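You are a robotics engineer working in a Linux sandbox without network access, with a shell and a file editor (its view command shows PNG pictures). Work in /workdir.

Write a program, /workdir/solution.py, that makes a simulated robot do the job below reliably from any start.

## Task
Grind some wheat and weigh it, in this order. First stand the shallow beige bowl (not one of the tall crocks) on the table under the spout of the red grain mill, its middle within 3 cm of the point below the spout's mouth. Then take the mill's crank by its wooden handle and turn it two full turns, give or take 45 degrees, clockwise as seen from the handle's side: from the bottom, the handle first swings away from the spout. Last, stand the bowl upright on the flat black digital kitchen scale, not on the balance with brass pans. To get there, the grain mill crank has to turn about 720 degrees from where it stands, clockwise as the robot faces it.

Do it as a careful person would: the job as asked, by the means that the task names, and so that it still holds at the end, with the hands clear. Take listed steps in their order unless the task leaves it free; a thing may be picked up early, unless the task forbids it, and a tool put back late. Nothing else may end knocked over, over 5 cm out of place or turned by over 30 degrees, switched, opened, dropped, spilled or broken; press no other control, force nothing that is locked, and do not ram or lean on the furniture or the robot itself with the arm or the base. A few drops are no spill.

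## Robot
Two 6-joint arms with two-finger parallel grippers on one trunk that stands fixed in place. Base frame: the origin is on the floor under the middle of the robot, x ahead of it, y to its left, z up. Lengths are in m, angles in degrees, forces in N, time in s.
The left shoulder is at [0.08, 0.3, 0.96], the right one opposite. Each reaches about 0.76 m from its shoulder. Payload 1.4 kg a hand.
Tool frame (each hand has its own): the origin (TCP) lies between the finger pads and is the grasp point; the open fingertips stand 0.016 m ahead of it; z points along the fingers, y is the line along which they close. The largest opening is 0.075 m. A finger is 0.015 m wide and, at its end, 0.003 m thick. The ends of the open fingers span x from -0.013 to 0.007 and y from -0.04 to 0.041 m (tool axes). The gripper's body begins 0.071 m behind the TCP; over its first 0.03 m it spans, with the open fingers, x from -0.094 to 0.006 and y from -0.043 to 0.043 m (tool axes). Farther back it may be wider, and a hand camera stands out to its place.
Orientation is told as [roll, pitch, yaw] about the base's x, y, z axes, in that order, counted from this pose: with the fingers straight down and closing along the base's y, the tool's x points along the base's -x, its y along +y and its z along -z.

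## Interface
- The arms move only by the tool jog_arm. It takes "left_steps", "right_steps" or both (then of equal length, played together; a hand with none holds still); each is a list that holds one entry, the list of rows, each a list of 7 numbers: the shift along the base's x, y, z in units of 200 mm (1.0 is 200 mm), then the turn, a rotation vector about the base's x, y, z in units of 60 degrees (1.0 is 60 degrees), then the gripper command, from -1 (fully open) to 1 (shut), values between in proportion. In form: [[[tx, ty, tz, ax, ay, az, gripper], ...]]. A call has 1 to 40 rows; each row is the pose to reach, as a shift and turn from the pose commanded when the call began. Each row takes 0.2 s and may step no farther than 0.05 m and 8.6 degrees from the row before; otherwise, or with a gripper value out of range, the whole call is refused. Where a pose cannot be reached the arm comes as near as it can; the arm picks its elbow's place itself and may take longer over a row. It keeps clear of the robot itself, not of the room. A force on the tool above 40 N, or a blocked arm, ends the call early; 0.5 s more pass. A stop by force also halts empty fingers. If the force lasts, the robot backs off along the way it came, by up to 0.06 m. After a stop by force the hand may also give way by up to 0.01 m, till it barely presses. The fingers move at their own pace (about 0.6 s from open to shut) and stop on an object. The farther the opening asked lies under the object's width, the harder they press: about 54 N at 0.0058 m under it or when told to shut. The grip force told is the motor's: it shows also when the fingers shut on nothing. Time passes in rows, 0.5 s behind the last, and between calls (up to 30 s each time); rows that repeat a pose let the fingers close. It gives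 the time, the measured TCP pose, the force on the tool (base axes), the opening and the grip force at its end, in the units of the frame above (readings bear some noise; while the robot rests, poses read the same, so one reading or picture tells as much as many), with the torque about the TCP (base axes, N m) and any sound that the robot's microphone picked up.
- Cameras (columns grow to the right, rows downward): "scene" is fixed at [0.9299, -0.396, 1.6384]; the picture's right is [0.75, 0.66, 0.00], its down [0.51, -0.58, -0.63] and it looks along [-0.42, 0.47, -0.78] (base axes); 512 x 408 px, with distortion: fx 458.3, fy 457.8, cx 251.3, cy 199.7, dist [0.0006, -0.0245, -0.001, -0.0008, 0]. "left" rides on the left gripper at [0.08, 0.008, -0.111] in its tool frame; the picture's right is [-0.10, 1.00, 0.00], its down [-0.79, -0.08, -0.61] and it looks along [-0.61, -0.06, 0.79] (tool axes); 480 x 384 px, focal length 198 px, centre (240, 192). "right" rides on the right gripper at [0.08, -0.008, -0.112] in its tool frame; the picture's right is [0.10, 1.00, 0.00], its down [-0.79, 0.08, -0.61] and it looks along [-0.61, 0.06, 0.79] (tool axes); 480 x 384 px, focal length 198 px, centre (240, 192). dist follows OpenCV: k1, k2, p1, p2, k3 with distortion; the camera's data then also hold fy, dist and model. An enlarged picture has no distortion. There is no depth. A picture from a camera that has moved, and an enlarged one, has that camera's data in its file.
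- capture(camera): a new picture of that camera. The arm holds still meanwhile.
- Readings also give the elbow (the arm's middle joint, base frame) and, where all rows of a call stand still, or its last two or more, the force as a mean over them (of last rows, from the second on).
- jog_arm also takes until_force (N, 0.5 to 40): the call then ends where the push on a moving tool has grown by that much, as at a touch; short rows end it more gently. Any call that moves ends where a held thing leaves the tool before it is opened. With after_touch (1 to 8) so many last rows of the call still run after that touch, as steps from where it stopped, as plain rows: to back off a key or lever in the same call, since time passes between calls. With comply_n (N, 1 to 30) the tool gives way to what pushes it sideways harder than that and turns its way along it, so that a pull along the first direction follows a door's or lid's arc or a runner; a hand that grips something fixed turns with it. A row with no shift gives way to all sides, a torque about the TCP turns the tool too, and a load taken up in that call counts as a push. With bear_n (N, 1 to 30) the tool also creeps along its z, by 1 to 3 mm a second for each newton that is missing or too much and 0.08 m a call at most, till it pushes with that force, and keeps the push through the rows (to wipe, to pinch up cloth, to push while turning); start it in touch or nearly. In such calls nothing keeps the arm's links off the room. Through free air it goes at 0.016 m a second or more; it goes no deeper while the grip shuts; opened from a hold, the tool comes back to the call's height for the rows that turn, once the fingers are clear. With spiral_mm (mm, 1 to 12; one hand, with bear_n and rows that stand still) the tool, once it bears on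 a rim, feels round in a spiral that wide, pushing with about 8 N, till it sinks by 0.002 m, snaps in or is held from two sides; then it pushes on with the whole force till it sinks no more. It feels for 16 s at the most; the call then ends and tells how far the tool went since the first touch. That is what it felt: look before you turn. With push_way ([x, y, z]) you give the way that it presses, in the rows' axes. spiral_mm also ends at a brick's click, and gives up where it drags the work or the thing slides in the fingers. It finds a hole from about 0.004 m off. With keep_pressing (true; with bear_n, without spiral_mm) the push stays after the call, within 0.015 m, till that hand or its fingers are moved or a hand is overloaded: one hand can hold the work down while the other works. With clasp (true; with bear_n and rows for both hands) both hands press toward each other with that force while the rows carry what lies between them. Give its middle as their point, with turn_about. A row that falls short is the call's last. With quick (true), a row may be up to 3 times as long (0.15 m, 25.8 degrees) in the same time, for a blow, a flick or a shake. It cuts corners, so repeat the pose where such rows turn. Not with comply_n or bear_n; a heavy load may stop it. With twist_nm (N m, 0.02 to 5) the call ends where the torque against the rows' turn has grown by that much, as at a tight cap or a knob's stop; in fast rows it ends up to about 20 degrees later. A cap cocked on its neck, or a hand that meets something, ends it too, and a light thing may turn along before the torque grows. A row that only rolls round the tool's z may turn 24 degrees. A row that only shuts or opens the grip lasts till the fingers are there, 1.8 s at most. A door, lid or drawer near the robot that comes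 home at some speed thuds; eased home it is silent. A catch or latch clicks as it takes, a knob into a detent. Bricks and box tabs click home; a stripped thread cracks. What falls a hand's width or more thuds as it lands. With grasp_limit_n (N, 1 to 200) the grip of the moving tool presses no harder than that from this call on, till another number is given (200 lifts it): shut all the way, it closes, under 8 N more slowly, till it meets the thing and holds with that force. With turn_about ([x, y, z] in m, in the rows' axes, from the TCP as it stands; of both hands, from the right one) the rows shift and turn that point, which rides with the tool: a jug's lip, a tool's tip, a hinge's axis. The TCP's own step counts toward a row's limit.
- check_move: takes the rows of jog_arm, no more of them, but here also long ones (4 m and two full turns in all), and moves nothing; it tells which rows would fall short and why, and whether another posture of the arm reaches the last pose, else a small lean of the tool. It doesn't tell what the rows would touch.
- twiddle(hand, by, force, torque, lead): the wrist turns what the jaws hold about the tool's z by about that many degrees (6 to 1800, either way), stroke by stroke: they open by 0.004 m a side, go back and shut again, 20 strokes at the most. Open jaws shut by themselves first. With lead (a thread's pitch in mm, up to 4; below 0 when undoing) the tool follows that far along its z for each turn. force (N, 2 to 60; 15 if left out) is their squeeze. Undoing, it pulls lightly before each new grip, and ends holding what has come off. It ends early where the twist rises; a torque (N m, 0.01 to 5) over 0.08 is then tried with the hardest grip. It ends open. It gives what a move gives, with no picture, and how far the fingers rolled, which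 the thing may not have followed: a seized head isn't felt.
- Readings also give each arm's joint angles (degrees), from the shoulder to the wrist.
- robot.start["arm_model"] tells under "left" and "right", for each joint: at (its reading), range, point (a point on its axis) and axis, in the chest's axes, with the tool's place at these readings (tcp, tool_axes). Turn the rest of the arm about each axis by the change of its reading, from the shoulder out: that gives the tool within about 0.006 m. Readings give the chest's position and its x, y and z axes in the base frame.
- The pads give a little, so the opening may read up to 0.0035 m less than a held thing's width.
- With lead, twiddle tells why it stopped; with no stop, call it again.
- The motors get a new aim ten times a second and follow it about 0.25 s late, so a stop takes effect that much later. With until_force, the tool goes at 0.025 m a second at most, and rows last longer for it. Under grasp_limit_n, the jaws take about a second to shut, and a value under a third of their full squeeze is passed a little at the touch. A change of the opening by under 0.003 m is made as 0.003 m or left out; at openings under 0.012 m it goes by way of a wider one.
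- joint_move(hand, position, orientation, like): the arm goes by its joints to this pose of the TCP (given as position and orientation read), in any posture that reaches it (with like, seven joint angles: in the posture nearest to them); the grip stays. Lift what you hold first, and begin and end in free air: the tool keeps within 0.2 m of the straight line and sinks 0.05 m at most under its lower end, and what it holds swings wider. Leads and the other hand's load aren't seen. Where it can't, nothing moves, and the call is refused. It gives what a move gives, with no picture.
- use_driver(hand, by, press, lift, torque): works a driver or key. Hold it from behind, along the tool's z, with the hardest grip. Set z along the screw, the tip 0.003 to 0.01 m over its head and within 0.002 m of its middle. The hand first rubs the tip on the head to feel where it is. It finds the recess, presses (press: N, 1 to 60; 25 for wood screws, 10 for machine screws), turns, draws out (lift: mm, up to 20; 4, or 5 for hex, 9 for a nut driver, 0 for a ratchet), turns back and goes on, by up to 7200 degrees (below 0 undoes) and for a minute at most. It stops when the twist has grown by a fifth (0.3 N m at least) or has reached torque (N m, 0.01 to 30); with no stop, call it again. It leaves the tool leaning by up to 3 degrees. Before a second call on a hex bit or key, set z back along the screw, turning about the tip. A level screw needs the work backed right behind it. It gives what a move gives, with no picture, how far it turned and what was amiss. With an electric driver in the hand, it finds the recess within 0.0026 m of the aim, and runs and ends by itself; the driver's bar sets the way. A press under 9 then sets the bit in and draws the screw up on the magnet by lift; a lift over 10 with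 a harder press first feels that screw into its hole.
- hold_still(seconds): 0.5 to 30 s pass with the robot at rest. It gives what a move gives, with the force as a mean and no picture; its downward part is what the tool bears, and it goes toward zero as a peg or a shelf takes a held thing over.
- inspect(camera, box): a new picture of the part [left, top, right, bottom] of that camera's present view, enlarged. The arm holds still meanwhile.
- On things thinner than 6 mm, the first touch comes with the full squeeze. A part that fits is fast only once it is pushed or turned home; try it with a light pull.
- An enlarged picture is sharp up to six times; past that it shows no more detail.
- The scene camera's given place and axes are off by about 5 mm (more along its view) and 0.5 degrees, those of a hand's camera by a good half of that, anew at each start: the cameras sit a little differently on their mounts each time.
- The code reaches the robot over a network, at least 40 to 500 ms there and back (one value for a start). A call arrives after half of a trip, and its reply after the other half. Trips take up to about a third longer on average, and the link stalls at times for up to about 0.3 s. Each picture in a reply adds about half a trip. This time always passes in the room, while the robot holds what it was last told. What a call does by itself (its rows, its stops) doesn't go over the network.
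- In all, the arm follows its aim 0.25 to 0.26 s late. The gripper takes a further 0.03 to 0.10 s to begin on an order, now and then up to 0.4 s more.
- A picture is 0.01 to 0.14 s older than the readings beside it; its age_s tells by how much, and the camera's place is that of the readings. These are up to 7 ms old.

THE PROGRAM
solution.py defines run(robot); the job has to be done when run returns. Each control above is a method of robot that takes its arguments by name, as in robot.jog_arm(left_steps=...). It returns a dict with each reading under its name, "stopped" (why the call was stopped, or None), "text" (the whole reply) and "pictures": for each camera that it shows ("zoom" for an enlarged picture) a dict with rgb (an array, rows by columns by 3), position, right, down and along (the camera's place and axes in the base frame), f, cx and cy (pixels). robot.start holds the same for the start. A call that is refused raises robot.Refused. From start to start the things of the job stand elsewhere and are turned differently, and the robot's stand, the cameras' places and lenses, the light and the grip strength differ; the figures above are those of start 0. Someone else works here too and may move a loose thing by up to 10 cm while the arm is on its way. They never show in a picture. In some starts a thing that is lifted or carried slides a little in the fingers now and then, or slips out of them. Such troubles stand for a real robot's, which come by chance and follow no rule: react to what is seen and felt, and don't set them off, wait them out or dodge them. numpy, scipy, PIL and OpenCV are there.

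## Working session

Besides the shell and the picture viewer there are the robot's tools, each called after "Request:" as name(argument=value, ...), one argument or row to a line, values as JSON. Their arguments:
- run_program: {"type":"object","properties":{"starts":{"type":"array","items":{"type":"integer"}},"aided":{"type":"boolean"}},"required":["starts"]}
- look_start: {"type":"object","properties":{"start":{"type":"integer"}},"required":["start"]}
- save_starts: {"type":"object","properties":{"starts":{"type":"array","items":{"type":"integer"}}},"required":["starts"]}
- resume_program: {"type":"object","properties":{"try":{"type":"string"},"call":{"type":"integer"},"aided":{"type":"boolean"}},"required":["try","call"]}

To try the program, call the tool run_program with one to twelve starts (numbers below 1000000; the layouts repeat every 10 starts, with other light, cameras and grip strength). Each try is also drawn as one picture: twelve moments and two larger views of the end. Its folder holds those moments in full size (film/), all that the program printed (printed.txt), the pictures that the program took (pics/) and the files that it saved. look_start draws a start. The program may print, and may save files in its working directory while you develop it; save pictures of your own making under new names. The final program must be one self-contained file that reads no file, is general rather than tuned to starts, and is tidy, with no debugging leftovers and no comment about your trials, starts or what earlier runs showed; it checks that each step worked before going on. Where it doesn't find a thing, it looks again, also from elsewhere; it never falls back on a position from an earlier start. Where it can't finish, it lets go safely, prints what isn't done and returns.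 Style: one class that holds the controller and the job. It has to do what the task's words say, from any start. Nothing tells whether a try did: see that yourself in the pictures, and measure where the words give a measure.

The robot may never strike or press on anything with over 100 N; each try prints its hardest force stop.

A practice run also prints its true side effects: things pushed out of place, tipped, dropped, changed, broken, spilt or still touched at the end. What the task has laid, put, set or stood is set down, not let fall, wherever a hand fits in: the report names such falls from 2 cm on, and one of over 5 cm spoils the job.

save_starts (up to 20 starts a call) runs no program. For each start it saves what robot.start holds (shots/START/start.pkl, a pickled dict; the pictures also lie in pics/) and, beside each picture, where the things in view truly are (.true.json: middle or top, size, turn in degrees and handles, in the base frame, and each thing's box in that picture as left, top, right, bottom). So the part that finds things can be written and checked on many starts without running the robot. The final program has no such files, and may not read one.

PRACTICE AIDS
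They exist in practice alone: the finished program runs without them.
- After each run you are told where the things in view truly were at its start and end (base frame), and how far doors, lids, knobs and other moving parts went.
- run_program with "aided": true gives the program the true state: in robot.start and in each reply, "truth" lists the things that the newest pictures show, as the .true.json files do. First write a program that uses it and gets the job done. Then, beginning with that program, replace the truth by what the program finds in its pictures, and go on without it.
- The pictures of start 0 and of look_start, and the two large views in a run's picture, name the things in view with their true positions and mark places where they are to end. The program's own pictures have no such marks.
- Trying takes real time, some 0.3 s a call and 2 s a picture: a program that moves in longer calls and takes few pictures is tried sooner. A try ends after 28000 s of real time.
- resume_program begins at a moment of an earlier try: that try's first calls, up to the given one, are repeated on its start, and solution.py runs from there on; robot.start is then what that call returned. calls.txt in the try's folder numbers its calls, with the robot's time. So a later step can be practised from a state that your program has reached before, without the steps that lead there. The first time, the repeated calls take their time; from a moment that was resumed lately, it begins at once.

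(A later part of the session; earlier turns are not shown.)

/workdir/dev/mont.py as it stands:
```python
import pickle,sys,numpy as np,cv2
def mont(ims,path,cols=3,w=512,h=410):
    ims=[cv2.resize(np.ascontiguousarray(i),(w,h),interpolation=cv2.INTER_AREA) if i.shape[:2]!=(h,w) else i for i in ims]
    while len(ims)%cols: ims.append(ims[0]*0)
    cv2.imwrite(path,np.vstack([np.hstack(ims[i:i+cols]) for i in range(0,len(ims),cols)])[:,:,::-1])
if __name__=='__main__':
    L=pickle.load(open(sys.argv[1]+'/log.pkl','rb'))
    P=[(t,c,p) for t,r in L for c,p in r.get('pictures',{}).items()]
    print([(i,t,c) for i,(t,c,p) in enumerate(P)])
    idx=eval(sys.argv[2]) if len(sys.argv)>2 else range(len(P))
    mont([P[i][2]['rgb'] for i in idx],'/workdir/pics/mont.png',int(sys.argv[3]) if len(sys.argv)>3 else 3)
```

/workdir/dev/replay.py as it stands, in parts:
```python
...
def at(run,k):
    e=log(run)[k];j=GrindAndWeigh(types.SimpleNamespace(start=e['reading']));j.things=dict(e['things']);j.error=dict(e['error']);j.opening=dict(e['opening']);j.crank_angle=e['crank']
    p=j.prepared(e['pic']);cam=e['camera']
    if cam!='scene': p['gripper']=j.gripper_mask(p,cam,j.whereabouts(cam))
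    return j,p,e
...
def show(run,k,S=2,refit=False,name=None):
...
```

```bash
cd /workdir/dev; cat p4_move.py
```

```text
    # ------------------------------------------------------------------ room to move

    def room(self, points, ignore=()):
        """How far points are from the robot's trunk, the furniture and the things."""
        gaps = [box_gap(points, *box) for box in TRUNK]
        if "mill" in self.things:
            inward = local(self.things["mill"], points)
            crank = [] if "crank" in ignore else placed(turned(AHEAD, self.crank_angle), CRANK)
            boxes = [MILL_FOOT] + SURROUNDINGS + self.beyond_scale + [TABLE] * ("table" not in ignore)
            gaps += [cone_gap(inward, MILL + crank)] + [box_gap(inward, *box) for box in boxes]
        if "scale" in self.things and "scale" not in ignore:
            gaps.append(box_gap(local(self.things["scale"], points), -SCALE_CORNER, SCALE_CORNER))
        if "bowl" in self.things and "bowl" not in ignore:
            gaps.append(cone_gap(local(self.things["bowl"], points), BOWL_BULK))
        return np.min(gaps, 0)

    def ease(self, hand, poses, opening, ignore=()):
        """How easily the hand reaches each pose: 1 with room to spare, 0 or less not at all."""
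        joints, slack = self.inverse(hand, self.as_read(hand, poses))
        margin = np.minimum(joints - JOINT_LOW, JOINT_HIGH - joints).min(-1)
        ease = np.clip(np.minimum(margin / (15 * DEG), slack / 0.025), -1, 1)
        centres, radii = self.balls(hand, joints[ease > 0], opening)
        ease[ease > 0] = np.minimum(ease[ease > 0], (self.room(centres, ignore) - radii).min(-1) / 0.03)
        return ease

    def route(self, hand, goal):
        """Joint angles along a way to the goal that keeps clear of everything, or None."""
        others, their_radii = self.present_balls(OTHER[hand])

        def survey(joints):
            centres, radii = self.balls(hand, joints, self.opening[hand])
            apart = cdist(centres.reshape(-1, 3), others) - their_radii - 0.02
            return centres, np.minimum(self.room(centres), apart.min(1).reshape(centres.shape[:-1])) - radii

        ends = np.array([self.read_joints(hand), goal])
        end_centres, end_gaps = survey(ends)

        def free(joints):
            centres, gaps = survey(joints)
            gone = np.linalg.norm(centres[:, None] - end_centres, axis=-1)
            return (gaps > np.minimum(0.04, (end_gaps + 0.25 * gone).min(1)) - 0.004).all(1)

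        def leg(start, end):
            return np.linspace(start, end, int(np.linalg.norm((end - start) * JOINT_LEVER) / 0.015) + 2)

        for count in (0, 300, 900):
            nodes = ends[0] + np.clip(self.random.uniform(-0.4, 1.4, (count, 1)), 0, 1) * (goal - ends[0])
            nodes += self.random.normal(size=(count, 6)) * self.random.uniform(0.05, 0.7, (count, 1))
            nodes = np.clip(nodes, JOINT_LOW + 3 * DEG, JOINT_HIGH - 3 * DEG)
            nodes = np.r_[ends, nodes[free(nodes)]]
            costs = cdist(nodes * JOINT_LEVER, nodes * JOINT_LEVER) ** 1.6 + 1e-9
            checked = np.zeros(costs.shape, bool)
            for _ in range(150):
                total, before = dijkstra(costs, indices=1, return_predecessors=True)
                if np.isinf(total[0]):
                    break
                chain = [0]
                while chain[-1] != 1:
                    chain.append(before[chain[-1]])
                for a, b in zip(chain, chain[1:]):
                    if not checked[a, b] and not free(leg(nodes[a], nodes[b])).all():
                        costs[a, b] = costs[b, a] = np.inf
                    checked[a, b] = checked[b, a] = True
                if np.isfinite(costs[chain[:-1], chain[1:]]).all():
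                    way = []
                    while len(chain) > 1:
                        legs = [leg(nodes[chain[0]], nodes[k]) for k in chain[1:]]
                        skip = next(k for k in reversed(range(len(legs))) if k == 0 or free(legs[k]).all())
                        way.append(legs[skip])
                        chain = chain[skip + 1:]
                    return np.concatenate(way)
        return None

    # ------------------------------------------------------------------ moving

    def play(self, hand, poses, opening=None, pace=0.02, **options):
        """Aim the hand at these poses, as read, one after another. False if it was stopped."""
        self.parked.discard(hand)
        if opening is not None:
            self.opening[hand] = opening
        grip = 1 - 2 * self.opening[hand] / WIDE_OPEN
        way = [self.aim[hand]]
        for pose in poses:
            start, step = way[-1], difference(way[-1], pose)
            count = int(max(np.linalg.norm(step[:3]) / pace, np.linalg.norm(step[3:]) / (7 * DEG))) + 1
            way += [stepped(start, step * (k + 1) / count) for k in range(count)]
        for first in range(1, len(way), 24):
            part = way[first:first + 24]
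            rows = [[*(difference(self.aim[hand], pose) / ROW_UNITS).tolist(), grip] for pose in part]
            self.reading = self.robot.jog_arm(**{hand + "_steps": [rows]}, **options)
            self.aim[hand] = part[-1]
            if self.reading["stopped"] or any("out of reach" in key for key in self.reading):
                self.aim[hand], self.lead[hand] = self.read_pose(hand), np.zeros(6)
                return False
        return True

    def move(self, hand, poses, **options):
        """Lead the hand through true poses."""
        return self.play(hand, [stepped(self.as_read(hand, pose), self.lead[hand]) for pose in poses], **options)

    def whereabouts(self, hand):
        return self.truly(hand, self.read_pose(hand))

    def settle(self, hand, pose, within=0.003):
        """Aim past a true pose by as much as the soft joints fall short of it."""
        for attempt in range(4):
            miss = difference(self.read_pose(hand), self.as_read(hand, pose))
            far = max(np.linalg.norm(miss[:3]), 0.1 * np.linalg.norm(miss[3:]))
            if far < within or far > 0.035 or attempt == 3:
                return far < 0.012
            self.lead[hand] = self.lead[hand] + 0.8 * miss
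            if not self.move(hand, [pose]):
                return False

    def relax(self, hand):
        """Aim at where the hand is, so that it pushes on nothing."""
        self.lead[hand] = np.zeros(6)
        self.play(hand, [self.read_pose(hand)])

    def grip(self, hand, opening):
        """Set the fingers; gives the width at which they come to rest."""
        self.play(hand, [self.aim[hand]], opening)
        return self.reading[hand + "_grip_width"]

    def travel(self, hand, joints):
        """Take the empty hand through free air to a posture."""
        way = self.route(hand, joints)
        self.lead[hand] = np.zeros(6)
        return way is not None and self.play(hand, self.forward(hand, way[1:])[0], pace=0.03)

    def go(self, hand, pose, opening):
        """Take the empty hand to a true pose, with the other one out of the way."""
        self.park(OTHER[hand])
        if self.opening[hand] != opening:
            self.grip(hand, opening)
        return self.travel(hand, self.inverse(hand, self.as_read(hand, pose))[0])

    def park(self, hand):
        """Fold the arm up at its own side, where it hides least from the scene camera."""
        if hand in self.parked:
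            return
        centres, radii = self.balls(hand, PARKING, WIDE_OPEN)
        costs = 0.2 * PARKING[:, 0] - 30 * np.minimum((self.room(centres) - radii).min(1), 0.06)
        if "mill" in self.things:
            places = [carried(self.things["mill"], BELOW_SPOUT)] + [pose[:3, 3] for pose in self.things.values()]
            points = np.concatenate([place + ring(0.09, 0.02, 8) for place in places])
            eye = self.robot.start["pictures"]["scene"]["position"]
            costs += [5 * shadowed(points, eye, balls, radii + 0.02).mean() for balls in centres]
        if any(self.travel(hand, joints) for joints in PARKING[np.argsort(costs)[:3]]):
            self.parked.add(hand)
```

```bash
cd /workdir/dev; cat p5_job.py; cat wrap.py; cat dev.sh build.sh
```

```text
    # ------------------------------------------------------------------ finding the things

    def spot(self, picture, name):
        """Look for a thing where it last was, then anywhere, and for a bowl that lies aslant."""
        return (name in self.things and self.locate(picture, name, [self.things[name]])
                or self.locate(picture, name)
                or name == "bowl" and self.locate(picture, name, tilt=12 * DEG))

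    def find(self, *names):
        """Find things from the scene camera, again with the arms folded away, then from the hands."""
        missing = list(names)
        views = [("scene", None)] * 2 + [(hand, joints) for joints in LOOKOUTS for hand in SIDES]
        for index, (camera, joints) in enumerate(views):
            for hand in SIDES if index else ():
                if hand != camera:
                    self.park(hand)
            if joints is not None and not self.travel(camera, joints):
                continue
            picture = self.picture(camera)
            missing = [name for name in missing if not self.spot(picture, name)]
            if not missing:
                return
        raise RuntimeError("the " + missing[0] + " is nowhere to be seen")

    def stays(self, name):
        """False if the scene camera shows that a loose thing is no longer where it was."""
        before = self.things[name]
        if self.spot(self.picture("scene"), name) and np.linalg.norm(difference(before, self.things[name])[:3]) > 0.02:
            return False
        self.things[name] = before
        return True

    # ------------------------------------------------------------------ the bowl

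    def bowl_way(self, start, end):
        """Poses of the bowl from one place to another, just clear of the table and the scale."""
        places = np.linspace(start[:3, 3], end, 24)
        gap = box_gap(local(self.things["scale"], places), -SCALE_CORNER, SCALE_CORNER)
        places[:, 2] = TABLE_HEIGHT + CARRYING_HEIGHT + SCALE_CORNER[2] * ramp(gap, 0.11, 0.075)
        return np.r_[[start], shifted(places), [shifted(end)]]

    def pinch_ease(self, hand, bowl):
        """The ease of all pinches of a standing bowl, with coming and going."""
        return np.minimum(*(self.ease(hand, bowl @ PINCHES @ back, PINCH_OPENING, ["bowl"])
                            for back in (np.eye(4), OFF_THE_RIM)))

    def plan_carry(self, hand, way, held=None):
        """The best pinch for each pose of the way: the least ease, the style, the places round the rim.

        The bowl is round, so the hand may swivel it as it goes. A pinch that is held is kept."""
        ease = self.ease(hand, way[:, None, None] @ PINCHES, 0.01, ["bowl"])
        ease[-1] = self.pinch_ease(hand, way[-1])
        if held is None:
            ease[0] = self.pinch_ease(hand, way[0])
        costs = np.exp(-6 * ease)
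        total = 8 * costs[0]
        if held is not None:
            total = np.full(total.shape, np.inf)
            total[held] = 0
        choices = []
        for index in range(1, len(way)):
            swivels = np.array([0] if index in (1, len(way) - 1) else [0, 1, -1, 2, -2])
            options = np.array([np.roll(total, swivel, 1) + 0.004 * swivel ** 2 for swivel in swivels])
            choices.append(swivels[options.argmin(0)])
            total = options.min(0) + costs[index] * (8 if index == len(way) - 1 else 1)
        style, *places = np.unravel_index(total.argmin(), total.shape)
        for choice in reversed(choices):
            places.insert(0, (places[0] - choice[style, places[0]]) % total.shape[1])
        return ease[np.arange(len(way)), style, places].min(), style, places

    def stopover(self, end):
        """A free place on the table between two carries that is easier than one: its ease and place."""
        def easiest(bowl):
            return np.array([self.pinch_ease(hand, bowl).max(1) for hand in SIDES])

        here, there = easiest(self.things["bowl"]), easiest(shifted(end))
        places = carried(self.things["mill"], np.mgrid[0.09:0.4:0.04, -0.32:-0.04:0.04, -AXLE_HEIGHT:0].reshape(3, -1).T)
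        places = places[self.room(places[:, None] + BOWL_SURFACE[::6], ["bowl", "table"]).min(1) > 0.02]
        eases = [min(np.minimum(here, between).max(), np.minimum(between, there).max())
                 for between in map(easiest, shifted(places))]
        return max(zip(eases, places), key=lambda option: option[0], default=(-1, end))

    def face_bowl(self, hand, pose, opening):
        """Go to a pose near the bowl and take the hand's bearings. False if the bowl has moved."""
        if not self.go(hand, pose, opening) or not self.stays("bowl"):
            return False
        if self.correct(hand, "bowl"):
            return self.settle(hand, pose, 0.006)
        self.spot(self.picture(hand), "bowl")
        return False

    def set_down(self, hand, pose):
        """Lower the held bowl till it stands, and take the load off the arm."""
        self.move(hand, [shifted(-0.004 * UP) @ pose], pace=0.005)
        for _ in range(6):
            height = self.read_pose(hand)[2, 3]
            if not self.play(hand, [shifted(-0.008 * UP) @ self.aim[hand]], pace=0.004):
                break
            if height - self.read_pose(hand)[2, 3] < 0.003:
                break
        self.relax(hand)

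    def let_go_of_bowl(self, hand):
        self.grip(hand, PINCH_OPENING)
        self.move(hand, [self.whereabouts(hand) @ OFF_THE_RIM], pace=0.01)

    def holds_bowl(self, hand):
        return 0.001 < self.reading[hand + "_grip_width"] < 0.016

    def carry_bowl(self, hand, way, style, places, goal):
        """Pinch the bowl's wall, carry it along the way and stand it at the end."""
        poses = way @ PINCHES[style, places]
        if not self.face_bowl(hand, poses[0] @ OFF_THE_RIM, PINCH_OPENING):
            return
        if self.move(hand, poses[:1], pace=0.01) and self.settle(hand, poses[0]):
            self.grip(hand, 0)
            going = self.holds_bowl(hand) and self.move(hand, poses[1:2], pace=0.005)
            if going:
                self.settle(hand, poses[1], 0.005)
                going = self.move(hand, poses[2:-1], pace=0.012) and self.holds_bowl(hand)
            if going:
                self.settle(hand, poses[-2], 0.004)
                self.things["bowl"] = way[-2]
                if goal == self.on_scale and not self.stays("scale"):
                    way = self.bowl_way(way[-2], goal())
                    ease, style, places = self.plan_carry(hand, way, (style, places[-2]))
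                    poses = way @ PINCHES[style, places]
                    self.move(hand, poses[1:-1], pace=0.012)
                    self.settle(hand, poses[-2], 0.004)
                self.things["bowl"] = way[-1]
            if self.holds_bowl(hand):
                self.set_down(hand, poses[-1] if going else self.whereabouts(hand))
        self.let_go_of_bowl(hand)

    def under_spout(self):
        return carried(self.things["mill"], BELOW_SPOUT)

    def on_scale(self):
        return carried(self.things["scale"], SCALE_PAN)

    def bowl_stands(self, place, within):
        bowl = self.things["bowl"]
        return np.linalg.norm(bowl[:3, 3] - place) < within and bowl[2, 2] > np.cos(DEG)

    def bring_bowl(self, goal, within):
        """Stand the bowl at the place that goal() gives, till the scene camera shows it there."""
        for _ in range(10):
            self.find("bowl", "scale")
            if self.bowl_stands(goal(), within):
                return
            way = self.bowl_way(self.things["bowl"], goal())
            (ease, style, places), hand = max((self.plan_carry(hand, way), hand) for hand in SIDES)
            heading = goal
            if ease < 0.3:
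                relayed, place = self.stopover(goal())
                if relayed > ease + 0.1:
                    way, heading = self.bowl_way(self.things["bowl"], place), None
                    (ease, style, places), hand = max((self.plan_carry(hand, way), hand) for hand in SIDES)
            if ease > 0.1:
                self.carry_bowl(hand, way, style, places, heading)
            else:
                raise RuntimeError("the bowl is out of reach")
            self.park(hand)
        raise RuntimeError("the bowl could not be stood in its place")

    # ------------------------------------------------------------------ the crank

    def plan_stroke(self, last_hand):
        """The next stroke's hand, grip and end angle, such that the rest can be done as well.

        A wrist can't follow a whole turn, and a free crank stays only near its top or bottom."""
        grid = 10 * DEG
        poses = self.things["mill"] @ turned(AHEAD, np.arange(36) * grid)[:, None] @ HANDLE_GRIPS
        backed = poses @ OFF_THE_HANDLE
        held = np.array([self.ease(hand, poses, 0.026, ["crank"]) for hand in SIDES])
        free = np.array([np.minimum(*(self.ease(hand, near, WIDE_OPEN, ["crank"]) for near in (poses, backed)))
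                         for hand in SIDES])
        final = round(FULL_TURNS / grid)
        now = min(round(self.crank_angle / grid), final - 1)
        stops = [k for k in range(now + 1, final + 1) if k % 18 in (0, 1, 2, 3, 15, 16, 17)]
        costs, strokes = {final: 0}, {}
        for start in reversed([now] + stops[:-1]):
            costs[start] = np.inf
            for end in (k for k in stops if start < k <= start + 22):
                ease = np.minimum(held[:, np.arange(start, end + 2) % 36].min(1),
                                  np.minimum(free[:, start % 36], free[:, end % 36]))
                ease -= 0.1 * np.array([hand != last_hand for hand in SIDES])[:, None] + 0.003 * HANDLE_LEANS
                side, grip = np.unravel_index(ease.argmax(), ease.shape)
                cost = costs[end] + 1 + 2 * np.sin(end * grid) ** 2 + 30 * np.exp(-7 * ease.max())
                if cost < costs[start]:
                    costs[start], strokes[start] = cost, (list(SIDES)[side], HANDLE_GRIPS[grip], end * grid)
        return strokes[now]

    def felt_angle(self, hand, near):
        """The crank's angle by the place of the hand that holds it."""
        _, y, z = local(self.things["mill"], carried(self.whereabouts(hand), HANDLE_IN_HAND))
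        return near + (np.arctan2(y, -z) - near + np.pi) % (2 * np.pi) - np.pi

    def stroke(self, hand, grip, end):
        """Take the handle, turn the crank on to an angle, let go and look where it stands."""
        def holding(angle):
            return self.things["mill"] @ turned(AHEAD, angle) @ grip

        planned = self.crank_angle
        if not self.go(hand, holding(planned) @ OFF_THE_HANDLE, WIDE_OPEN) or not self.correct(hand, "mill"):
            return False
        if abs(self.crank_angle - planned) > 12 * DEG:
            return True
        start = holding(self.crank_angle)
        self.move(hand, [start @ OFF_THE_HANDLE])
        self.settle(hand, start @ OFF_THE_HANDLE, 0.006)
        if self.move(hand, [start], pace=0.012) and self.settle(hand, start, 0.004):
            if 0.017 < self.grip(hand, 0) < 0.034:
                aimed, turning = self.crank_angle, True
                while turning and self.crank_angle < end - 3 * DEG and aimed < end + 25 * DEG:
                    target = max(end, aimed + end - self.crank_angle) if aimed >= end else min(end, aimed + 140 * DEG)
                    angles = np.linspace(aimed, target, int((target - aimed) / (6 * DEG)) + 2)
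                    turning = self.move(hand, holding(angles[1:]))
                    aimed, self.crank_angle = target, self.felt_angle(hand, (aimed + target) / 2)
                    turning &= self.reading[hand + "_grip_width"] > 0.017 and aimed - self.crank_angle < 30 * DEG
                self.relax(hand)
            self.grip(hand, WIDE_OPEN)
        self.move(hand, [self.whereabouts(hand) @ OFF_THE_HANDLE], pace=0.012)
        return self.correct(hand, "mill")

    def grind(self):
        """Turn the crank twice round, stroke by stroke, with the bowl under the spout."""
        hand = "left"
        for _ in range(20):
            if self.crank_angle > FULL_TURNS - 15 * DEG:
                return
            if not self.stays("bowl"):
                self.bring_bowl(self.under_spout, 0.017)
            hand, grip, end = self.plan_stroke(hand)
            if not self.stroke(hand, grip, end):
                self.park(hand)
                self.find_crank(self.picture("scene"), self.things["mill"])
        raise RuntimeError("the crank could not be turned all the way")

    # ------------------------------------------------------------------ the job

    def look_around(self):
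        self.find("mill")
        self.find("bowl", "scale")
        far_side = local(self.things["mill"], carried(self.things["scale"], SCALE_SURFACE))[:, 1].min()
        self.beyond_scale = [((0.08, -3, -2), (2, far_side - 0.04, -0.04))]

    def work(self):
        steps = [("finding the mill, the bowl and the scale", self.look_around),
                 ("standing the bowl under the spout", lambda: self.bring_bowl(self.under_spout, 0.017)),
                 ("turning the crank twice", self.grind),
                 ("standing the bowl on the scale", lambda: self.bring_bowl(self.on_scale, 0.025))]
        for index, (_, step) in enumerate(steps):
            try:
                step()
            except (RuntimeError, self.robot.Refused) as trouble:
                print(f"Stopped: {trouble}. Not done:", "; ".join(name for name, _ in steps[index:]))
                return
        print("The wheat is ground and the bowl stands on the scale.")


def run(robot):
    GrindAndWeigh(robot).work()


# ---- dev logging only
import pickle, time, traceback
np.set_printoptions(suppress=True, linewidth=200, precision=3)
MM = np.array([1e3] * 3 + [1 / DEG] * 4)
class Spy:
    def __init__(s, robot): s.r = robot; s.start = robot.start; s.Refused = robot.Refused; s.job = None; s.n = 0
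    def jog_arm(s, **kw):
        rep = s.r.jog_arm(**kw); s.n += 1; s.last = rep
        extra = [f'{k}={v}' for k, v in rep.items() if 'reach' in k or 'sound' in k or 'heard' in k]
        if rep['stopped'] or extra: print('   !! call', s.n, rep['stopped'], extra)
        return rep
    def capture(s, **kw):
        rep = s.r.capture(**kw); s.n += 1; s.truth = rep.get('truth', []); return rep
class Logged(GrindAndWeigh):
    depth = 0; log = []
    def state(s, h):
        d = difference(s.aim[h], s.read_pose(h)) * MM[:6]
        return f"P{s.read_pose(h)[:3,3]} off{d.round().astype(int)} F{np.round(s.reading[h+'_contact_force']).astype(int)} w{s.reading[h+'_grip_width']} f{s.reading[h+'_finger_force']}"
    def picture(s, camera):
        p = super().picture(camera)
        s.log.append(dict(camera=camera, n=s.robot.n, pic={k: v for k, v in p.items() if k not in ('planes', 'mill', 'bowl', 'scale', 'brass', 'gripper')}, reading={k: v for k, v in s.reading.items() if k not in ('pictures', 'truth')},
                          things=dict(s.things), error=dict(s.error), opening=dict(s.opening), crank=s.crank_angle, truth=s.robot.truth))
        tr = {t['name']: t for t in s.robot.truth}; txt = ''
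        if 'flour bowl' in tr: txt += f" bowl {tr['flour bowl']['centre']} tilt {tr['flour bowl']['tilt']}"
        if 'grain mill crank' in tr: txt += f" crank {tr['grain mill crank']['now']}"
        print('  ' * s.depth + f'[pic {len(s.log)-1} call {s.robot.n} {camera}]{txt}')
        return p
    moves = []
    def play(s, hand, poses, *a, **k):
        q0 = s.read_joints(hand); a0 = s.inverse(hand, s.aim[hand])[0]; r = super().play(hand, poses, *a, **k)
        s.moves.append((hand, s.robot.n, a0, s.inverse(hand, np.array(poses))[0], q0, s.read_joints(hand), s.reading[hand + '_grip_width'], r)); return r
    def measure(s, picture, name):
        m, st = super().measure(picture, name); print('  ' * s.depth + f'measure {name} {m:.2f} {(st*MM).round(1)}'); s.log[-1]['fit'] = (name, m, st); return m, st
    def locate(s, picture, name, *a, **k):
        ok = super().locate(picture, name, *a, **k)
        print('  ' * s.depth + f'locate {name} {"near" if a else k or "any"} ' + (f'{s.things[name][:3,3]} tilt {np.degrees(np.arccos(min(1,s.things[name][2,2]))):.0f} match {s.last_match:.2f}' if ok else 'NO'))
        if ok: s.log[-1].setdefault('found', {})[name] = s.things[name]
        return ok
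def logged(name, show):
    f = getattr(GrindAndWeigh, name)
    def g(s, *a, **k):
        if name == 'park' and a[0] in s.parked: return
        if show == 'enter': print('  ' * s.depth + f'> {name}', *[x for x in a if isinstance(x, (str, float, np.integer))])
        s.depth += 1
        try: r = f(s, *a, **k)
        finally: s.depth -= 1
        if show != 'enter': print('  ' * s.depth + f"{name} {show(s, a, r)} (call {s.robot.n}, t {s.reading['t']})")
        return r
    setattr(Logged, name, g)
for n in ('carry_bowl', 'stroke', 'bring_bowl', 'grind', 'draw_bowl'):
    if hasattr(GrindAndWeigh, n): logged(n, 'enter')
for n in ('go', 'park', 'grip', 'relax', 'set_down', 'move'): logged(n, lambda s, a, r: f'{a[0]} {r} ' + s.state(a[0]))
logged('settle', lambda s, a, r: f'{r} miss {(difference(s.as_read(a[0], a[1]), s.read_pose(a[0])) * MM[:6]).round(1)}')
logged('correct', lambda s, a, r: f'{r} shift {(s.error[a[0]][0][:3,3]*1e3).round(1)} turn {Rotation.from_matrix(s.error[a[0]][1][:3,:3]).as_rotvec(degrees=True).round(1)} crank {s.crank_angle/DEG:.1f}')
logged('plan_carry', lambda s, a, r: f'{a[0]} ease {r[0]:.2f} style {r[1]} places {r[2][0]}..{r[2][-1]}')
logged('stopover', lambda s, a, r: f'{r}')
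logged('plan_stroke', lambda s, a, r: f'{r[0]} to {r[2]/DEG:.0f}')
def run(robot):
    job = Logged(Spy(robot))
    try: MAIN(job)
    except Exception: print(traceback.format_exc())
    pickle.dump(job.log, open('log.pkl', 'wb')); pickle.dump(job.moves, open('moves.pkl', 'wb'))
MAIN = lambda job: job.work()
#!/bin/bash
cd /workdir/dev; ./build.sh; cat sol.py wrap.py $1 > ../solution.py; python3 -m py_compile ../solution.py
#!/bin/bash
cd /workdir/dev; cat p[0-9]_*.py > sol.py; python3 -m py_compile sol.py
```

```bash
cd /workdir/dev; cat t10.py; cat replay.py; ls ../runs; grep -n "pic\|measure\|correct" ../runs/009_start5/printed.txt | head -120
```

```text
from replay import *
BOX=[((-0.006,-0.03,-0.2),(0.075,0.03,-0.188)),((-0.009,-0.0125,-0.288),(0.003,0.0125,-0.196))]
ims=[]
for run,k in [('009_start5',k) for k in (13,19,25,36)]+[('008_start3',k) for k in (7,10)]:
    j,p,e=at(run,k);name,m,st=e['fit'];T=stepped(j.things['mill'],st,p['position']);S=5
    im=cv2.resize(p['rgb'],None,fx=S,fy=S,interpolation=cv2.INTER_CUBIC)
    for b in BOX:
        C=corners(*b);U=(j.project(p,carried(T,C))+.5)*S-.5
        for a in range(8):
            for c in range(a):
                if (C[a]!=C[c]).sum()==1: cv2.line(im,tuple(U[a].astype(int)),tuple(U[c].astype(int)),(0,255,0),1)
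    c=(j.project(p,carried(T,np.array([0,0,-.22])))*S).astype(int);x=np.clip(c[0]-400,0,480*S-800);y=np.clip(c[1]-320,0,384*S-640);ims.append(im[y:y+640,x:x+800])
mont(ims,'../pics/mont.png',3,640,512)
# rebuild the job's state at a logged picture
import sys,pickle,types,time
from sol import *
from mont import mont
np.set_printoptions(suppress=True,linewidth=200,precision=3)
MM=np.array([1e3]*3+[1/DEG]*4)
_c={}
def log(run):
    if run not in _c: _c[run]=pickle.load(open(f'/workdir/runs/{run}/log.pkl','rb'))
    return _c[run]
def at(run,k):
    e=log(run)[k];j=GrindAndWeigh(types.SimpleNamespace(start=e['reading']));j.things=dict(e['things']);j.error=dict(e['error']);j.opening=dict(e['opening']);j.crank_angle=e['crank']
    p=j.prepared(e['pic']);cam=e['camera']
    if cam!='scene': p['gripper']=j.gripper_mask(p,cam,j.whereabouts(cam))
    return j,p,e
def draw(j,p,im,name,T,col,S=1,ang=0):
    pts,px,n,m,share=j.outline(p,name,T,ang)
    if len(px)==0: return
    d,st=j.find_edges(p,px,n,2)
    for u,ok in zip(px,(abs(d)<1.3)&(st>0.045)): cv2.circle(im,tuple(((u+0.5)*S-0.5).round().astype(int)),1,col if ok or col!=(0,255,0) else (255,0,255),-1)
def show(run,k,S=2,refit=False,name=None):
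    j,p,e=at(run,k);im=cv2.resize(p['rgb'],None,fx=S,fy=S,interpolation=cv2.INTER_CUBIC)
    if 'gripper' in p: im[cv2.resize(cv2.morphologyEx(p['gripper'],cv2.MORPH_GRADIENT,np.ones((2,2))),None,fx=S,fy=S)>.5]=(255,255,0)
    if 'fit' in e or name:
        if refit: name=name or e['fit'][0];m,st=j.measure(p,name);print(run,k,name,round(m,2),(st*MM).round(1))
        else: name,m,st=e['fit']
        draw(j,p,im,name,j.things[name],(0,128,255),S,j.crank_angle);draw(j,p,im,name,stepped(j.things[name],st,p['position']),(0,255,0),S,j.crank_angle+st[6])
    for n,T in e.get('found',{}).items(): draw(j,p,im,n,T,(0,255,0),S,j.crank_angle)
    cv2.putText(im,f'{run} {k}',(5,25),0,.8,(255,255,255),2);return im
if __name__=='__main__':
    items=[(r,k) for r,ks in zip(sys.argv[1::2],sys.argv[2::2]) for k in eval(ks)]
    import os
    ims=[show(r,k,refit='REFIT' in os.environ) for r,k in items];n=2 if len(ims)<=4 else 3;w=900 if n==2 else 640
    mont(ims,'../pics/mont.png',n,w,w*4//5)
002_start0
002_start11
002_start18
002_start3
002_start4
002_start5
003_start0
004_start0
008_start3
009_start5
1:[pic 0 call 1 scene] bowl [0.728, -0.472, 0.871] tilt 0 crank -0.0
3:[pic 1 call 2 scene] bowl [0.728, -0.472, 0.871] tilt 0 crank -0.0
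9:    [pic 2 call 9 left] bowl [0.728, -0.472, 0.871] tilt 0 crank -0.0
10:    measure mill 0.55 [ 27.3 -18.3 -12.2  -2.7  -6.7  -7.3  -5.9]
11:  correct False shift [0. 0. 0.] turn [0. 0. 0.] crank 0.0 (call 9, t 28.5)
12:[pic 3 call 10 scene] bowl [0.728, -0.472, 0.871] tilt 0 crank -0.0
16:    [pic 4 call 12 left] bowl [0.728, -0.472, 0.871] tilt 0 crank -0.0
17:    measure mill 0.64 [ 40.  -36.5  -0.5  -2.7  -6.6  -7.1  -5.1]
18:  correct True shift [-28.6  41.4  -8.3] turn [-5.8  6.5 -4.9] crank -5.1 (call 12, t 36.6)
22:   !! call 15 stopped in row 1 (left hand): the force on the tool passed its limit at 41 N (the readings are from after the stop); the commanded pose is now the measured one []
26:    [pic 5 call 17 left] bowl [0.728, -0.472, 0.871] tilt 0 crank -1.4
27:    measure mill 0.71 [-13.6   0.4   6.6  -0.1  -1.9   1.6   4.2]
28:  correct True shift [-17.1  38.2 -18.5] turn [-3.9  8.  -5.7] crank -0.8 (call 17, t 43.4)
29:[pic 6 call 18 scene] bowl [0.728, -0.472, 0.871] tilt 0 crank -1.4
33:    [pic 7 call 20 left] bowl [0.728, -0.472, 0.871] tilt 0 crank -1.4
34:    measure mill 0.62 [-19.3   0.1  -4.5  -2.1  -0.5   2.2   2.5]
35:  correct True shift [ -1.3  32.5 -18.6] turn [-2.1  9.8 -4.1] crank 1.7 (call 20, t 52.9)
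47:    [pic 8 call 30 left] bowl [0.728, -0.472, 0.871] tilt 0 crank 57.3
48:    measure mill 0.64 [-27.1  -3.5  -7.2  -2.7  -0.2   7.1   3.7]
49:  correct True shift [ 11.2  23.5 -17.5] turn [ 2.7  4.7 -1.1] crank 61.1 (call 30, t 65.5)
50:[pic 9 call 31 scene] bowl [0.728, -0.472, 0.871] tilt 0 crank 57.3
54:    [pic 10 call 34 left] bowl [0.728, -0.472, 0.871] tilt 0 crank 57.3
55:    measure mill 0.71 [-6.7  1.1  7.   0.1  1.8  1.6 -5.6]
56:  correct False shift [ 11.2  23.5 -17.5] turn [ 2.7  4.7 -1.1] crank 227.5 (call 34, t 84.5)
57:[pic 11 call 35 scene] bowl [0.728, -0.472, 0.871] tilt 0 crank 57.3
61:    [pic 12 call 39 left] bowl [0.728, -0.472, 0.871] tilt 0 crank 57.3
62:    measure mill 0.75 [  0.5  16.2 -26.5  -3.3  -7.4  -5.    4.8]
63:  correct True shift [ 19.3  17.4 -11.5] turn [-3.  -1.1 -6.1] crank 56.4 (call 39, t 108.3)
74:    [pic 13 call 48 left] bowl [0.728, -0.472, 0.871] tilt 0 crank 114.5
75:    measure mill 0.85 [ 9.9 -3.8 -1.1 -2.7 -1.9  2.5 -2. ]
76:  correct True shift [  7.4  15.1 -17. ] turn [-2.6  3.  -5.3] crank 115.3 (call 48, t 120.6)
77:[pic 14 call 49 scene] bowl [0.728, -0.472, 0.871] tilt 0 crank 114.5
81:    [pic 15 call 53 left] bowl [0.728, -0.472, 0.871] tilt 0 crank 114.5
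82:    measure mill 0.82 [ -7.5  10.1 -11.    0.1  -1.5  -4.6  -4.6]
83:  correct True shift [20.8 15.6 -9.2] turn [-2.7 -1.8 -6.3] crank 114.7 (call 53, t 140.8)
95:    [pic 16 call 63 left] bowl [0.728, -0.472, 0.871] tilt 0 crank 132.1
96:    measure mill 0.85 [ 3.   0.2  1.6 -0.3  0.   1.1 -0.2]
97:  correct True shift [ 16.6  13.1 -11. ] turn [-2.8 -0.7 -6.2] crank 132.3 (call 63, t 152.1)
98:[pic 17 call 64 scene] bowl [0.728, -0.472, 0.871] tilt 0 crank 132.1
102:    [pic 18 call 66 left] bowl [0.728, -0.472, 0.871] tilt 0 crank 132.1
103:    measure mill 0.84 [-0.2  1.  -1.9 -0.1 -0.1 -0.7 -3.6]
104:  correct True shift [17.6 13.6 -9.4] turn [-2.9 -1.4 -6.1] crank 132.7 (call 66, t 162.0)
117:    [pic 19 call 77 left] bowl [0.728, -0.472, 0.871] tilt 0 crank 149.1
118:    measure mill 0.85 [ 2.6 -2.3  2.5 -0.6 -0.1  1.1 -1.3]
119:  correct True shift [ 13.8  13.5 -12.8] turn [-3.2 -0.2 -5.9] crank 149.2 (call 77, t 174.0)
120:[pic 20 call 78 scene] bowl [0.728, -0.472, 0.871] tilt 0 crank 149.1
124:    [pic 21 call 80 left] bowl [0.728, -0.472, 0.871] tilt 0 crank 149.1
125:    measure mill 0.86 [-2.1  3.8 -2.7  0.1  0.  -1.3 -3.8]
126:  correct True shift [17.4 12.5 -9.8] turn [-3.  -1.5 -5.9] crank 149.4 (call 80, t 185.9)
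138:    [pic 22 call 90 left] bowl [0.728, -0.472, 0.871] tilt 0 crank 214.0
139:    measure mill 0.88 [  4.3 -11.6   5.8  -4.1  -0.7   3.    4.4]
140:  correct True shift [ 10.1  16.1 -21.6] turn [-2.8  3.1 -3.5] crank 214.4 (call 90, t 199.2)
141:[pic 23 call 91 scene] bowl [0.728, -0.472, 0.871] tilt 0 crank 214.0
145:    [pic 24 call 94 left] bowl [0.728, -0.472, 0.871] tilt 0 crank 214.0
146:    measure mill 0.90 [ -3.5  13.  -11.   -0.6  -1.7  -4.7   0.1]
147:  correct True shift [ 19.8  13.5 -15. ] turn [-3.9 -1.7 -4.5] crank 214.5 (call 94, t 217.9)
159:    [pic 25 call 104 left] bowl [0.728, -0.472, 0.871] tilt 0 crank 224.5
160:    measure mill 0.92 [ 6.3 -0.2  3.9  0.1  0.3  0.7  3.3]
161:  correct True shift [ 12.7  12.2 -18.3] turn [-3.6 -1.  -4.3] crank 226.2 (call 104, t 229.0)
162:[pic 26 call 105 scene] bowl [0.728, -0.472, 0.871] tilt 0 crank 224.5
166:    [pic 27 call 107 left] bowl [0.728, -0.472, 0.871] tilt 0 crank 224.5
167:    measure mill 0.92 [-0.6  2.1 -0.7  0.2  0.2 -0.5  0.2]
168:  correct True shift [ 13.9  11.2 -17. ] turn [-3.3 -1.5 -4.2] crank 226.4 (call 107, t 238.4)
179:    [pic 28 call 116 left] bowl [0.728, -0.472, 0.871] tilt 0 crank 238.8
180:    measure mill 0.90 [-0.5 -5.2  0.1 -0.6 -0.4  1.2  2.4]
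181:  correct True shift [ 13.2  13.8 -18.5] turn [-3.8 -0.2 -4.3] crank 239.9 (call 116, t 248.9)
182:[pic 29 call 117 scene] bowl [0.728, -0.472, 0.871] tilt 0 crank 238.8
186:    [pic 30 call 119 left] bowl [0.728, -0.472, 0.871] tilt 0 crank 238.8
187:    measure mill 0.84 [-2.3  2.  -2.  -0.3  0.4 -1.5 -0.2]
188:  correct True shift [ 17.1  14.9 -15.9] turn [-3.7 -1.6 -3.7] crank 239.7 (call 119, t 259.5)
199:    [pic 31 call 128 left] bowl [0.728, -0.472, 0.871] tilt 0 crank 299.8
200:    measure mill 0.88 [  3.1 -11.1  -0.   -2.1  -2.1   3.4   3.4]
201:  correct True shift [ 11.5  18.5 -22.2] turn [-3.   2.8 -3.5] crank 300.6 (call 128, t 271.3)
202:[pic 32 call 129 scene] bowl [0.728, -0.472, 0.871] tilt 0 crank 299.8
206:    [pic 33 call 131 left] bowl [0.728, -0.472, 0.871] tilt 0 crank 299.8
207:    measure mill 0.74 [-6.4  3.9 -6.2  0.1 -0.5 -0.9  1.4]
208:  correct True shift [ 19.2  16.4 -17. ] turn [-3.6  2.2 -4.1] crank 318.0 (call 131, t 281.2)
209:[pic 34 call 132 scene] bowl [0.728, -0.472, 0.871] tilt 0 crank 299.8
213:    [pic 35 call 134 left] bowl [0.728, -0.472, 0.871] tilt 0 crank 299.8
214:    measure mill 0.76 [-0.8 -1.  -3.3 -0.2 -0.6  0.1  0.1]
215:  correct True shift [ 20.1  17.  -15.1] turn [-3.9  2.6 -4.5] crank 298.1 (call 134, t 290.3)
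226:    [pic 36 call 143 left] bowl [0.728, -0.472, 0.871] tilt 0 crank 330.2
227:    measure mill 0.83 [13.8 -3.9  4.8 -0.6 -0.3  0.9 -0.4]
228:  correct True shift [  5.3  19.1 -21.2] turn [-3.4  3.6 -4.1] crank 329.2 (call 143, t 300.9)
229:[pic 37 call 144 scene] bowl [0.728, -0.472, 0.871] tilt 0 crank 330.2
```

```bash
cd /workdir/dev; export OMP_NUM_THREADS=1; sed -i 's/^BOX=.*/BOX=[((0.012,-0.03,-0.2),(0.082,0.03,-0.19)),((0.002,-0.0125,-0.285),(0.012,0.0125,-0.19))]/' t10.py; python3 t10.py
```

```text
(no output)
```

View /workdir/pics/mont.png

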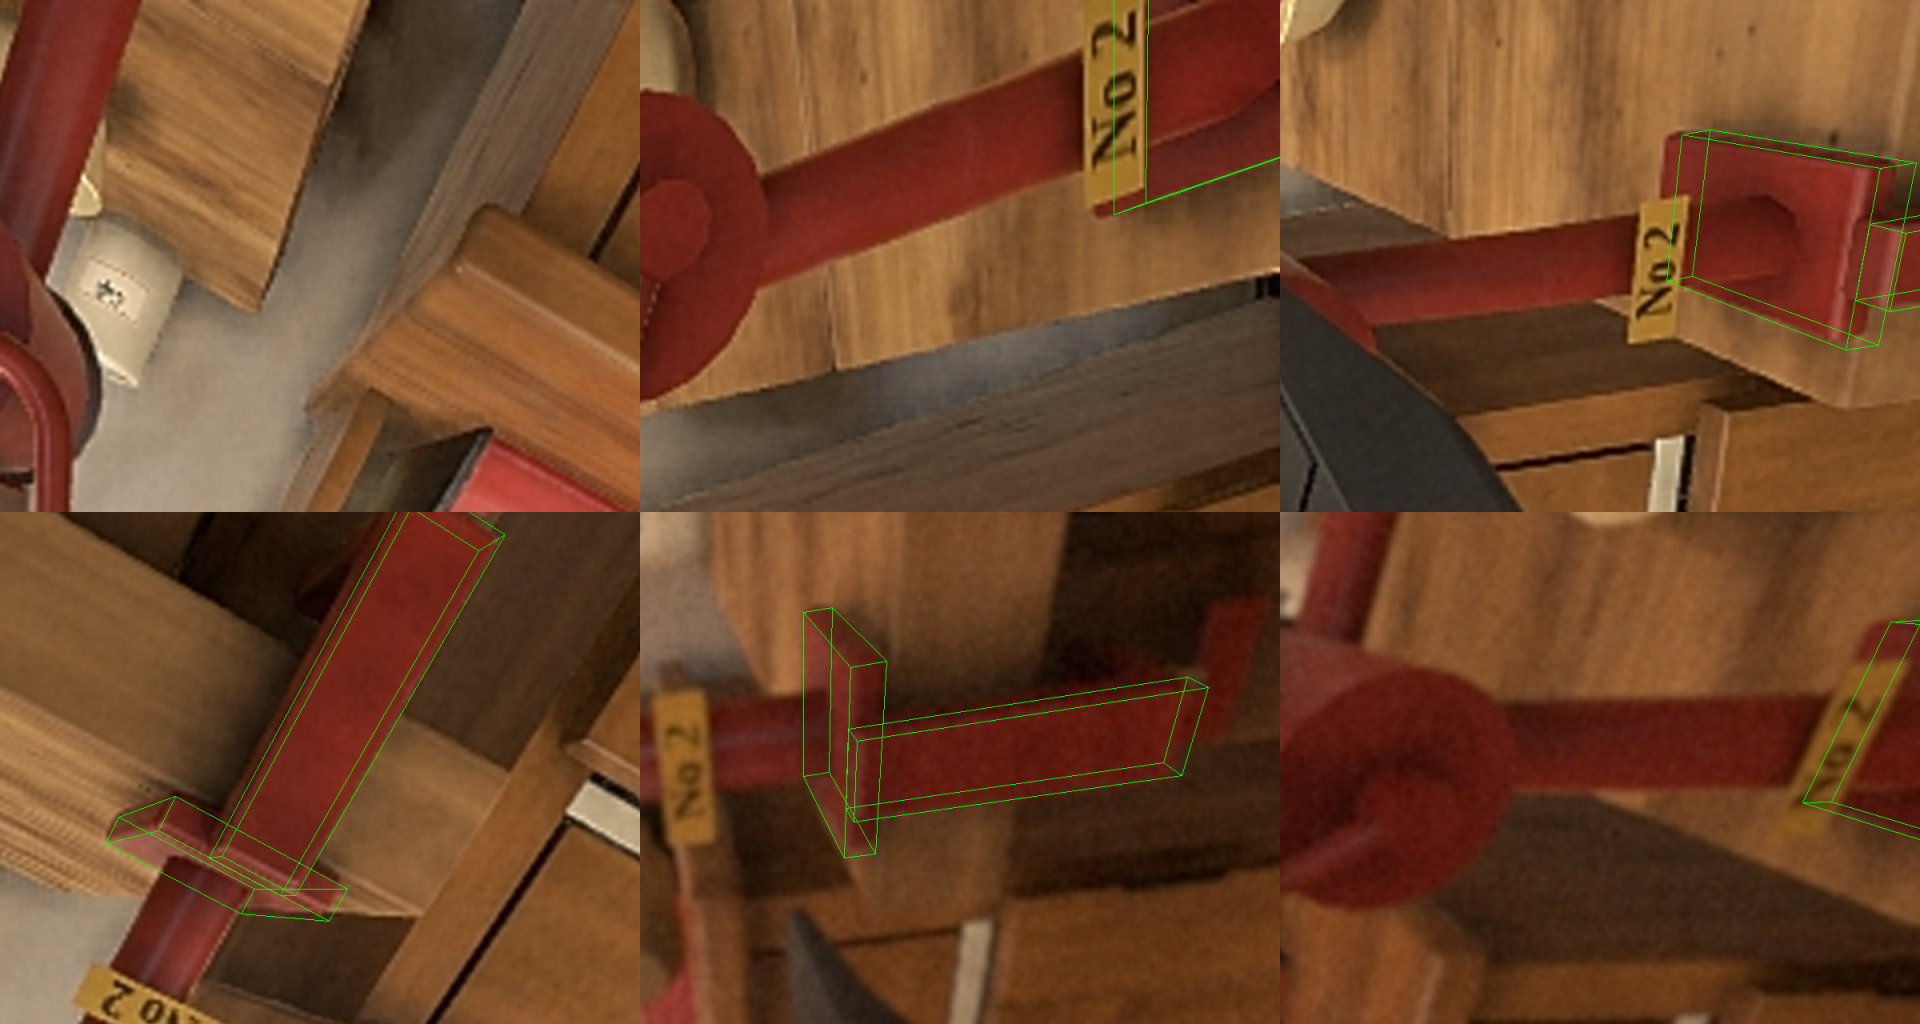

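```bash
cd /workdir/dev; export OMP_NUM_THREADS=1; cat > t11.py <<'E'
from replay import *
ims=[]
for run,k in [('009_start5',k) for k in (2,8,12,33)]+[('008_start3',k) for k in (7,10)]:
    j,p,e=at(run,k)
    ims+=[show(run,k,1),np.uint8(np.dstack([p['mill']]*3)*255)]
mont(ims,'../pics/mont.png',4,480,384)
E
python3 t11.py
```

```text
(no output)
```

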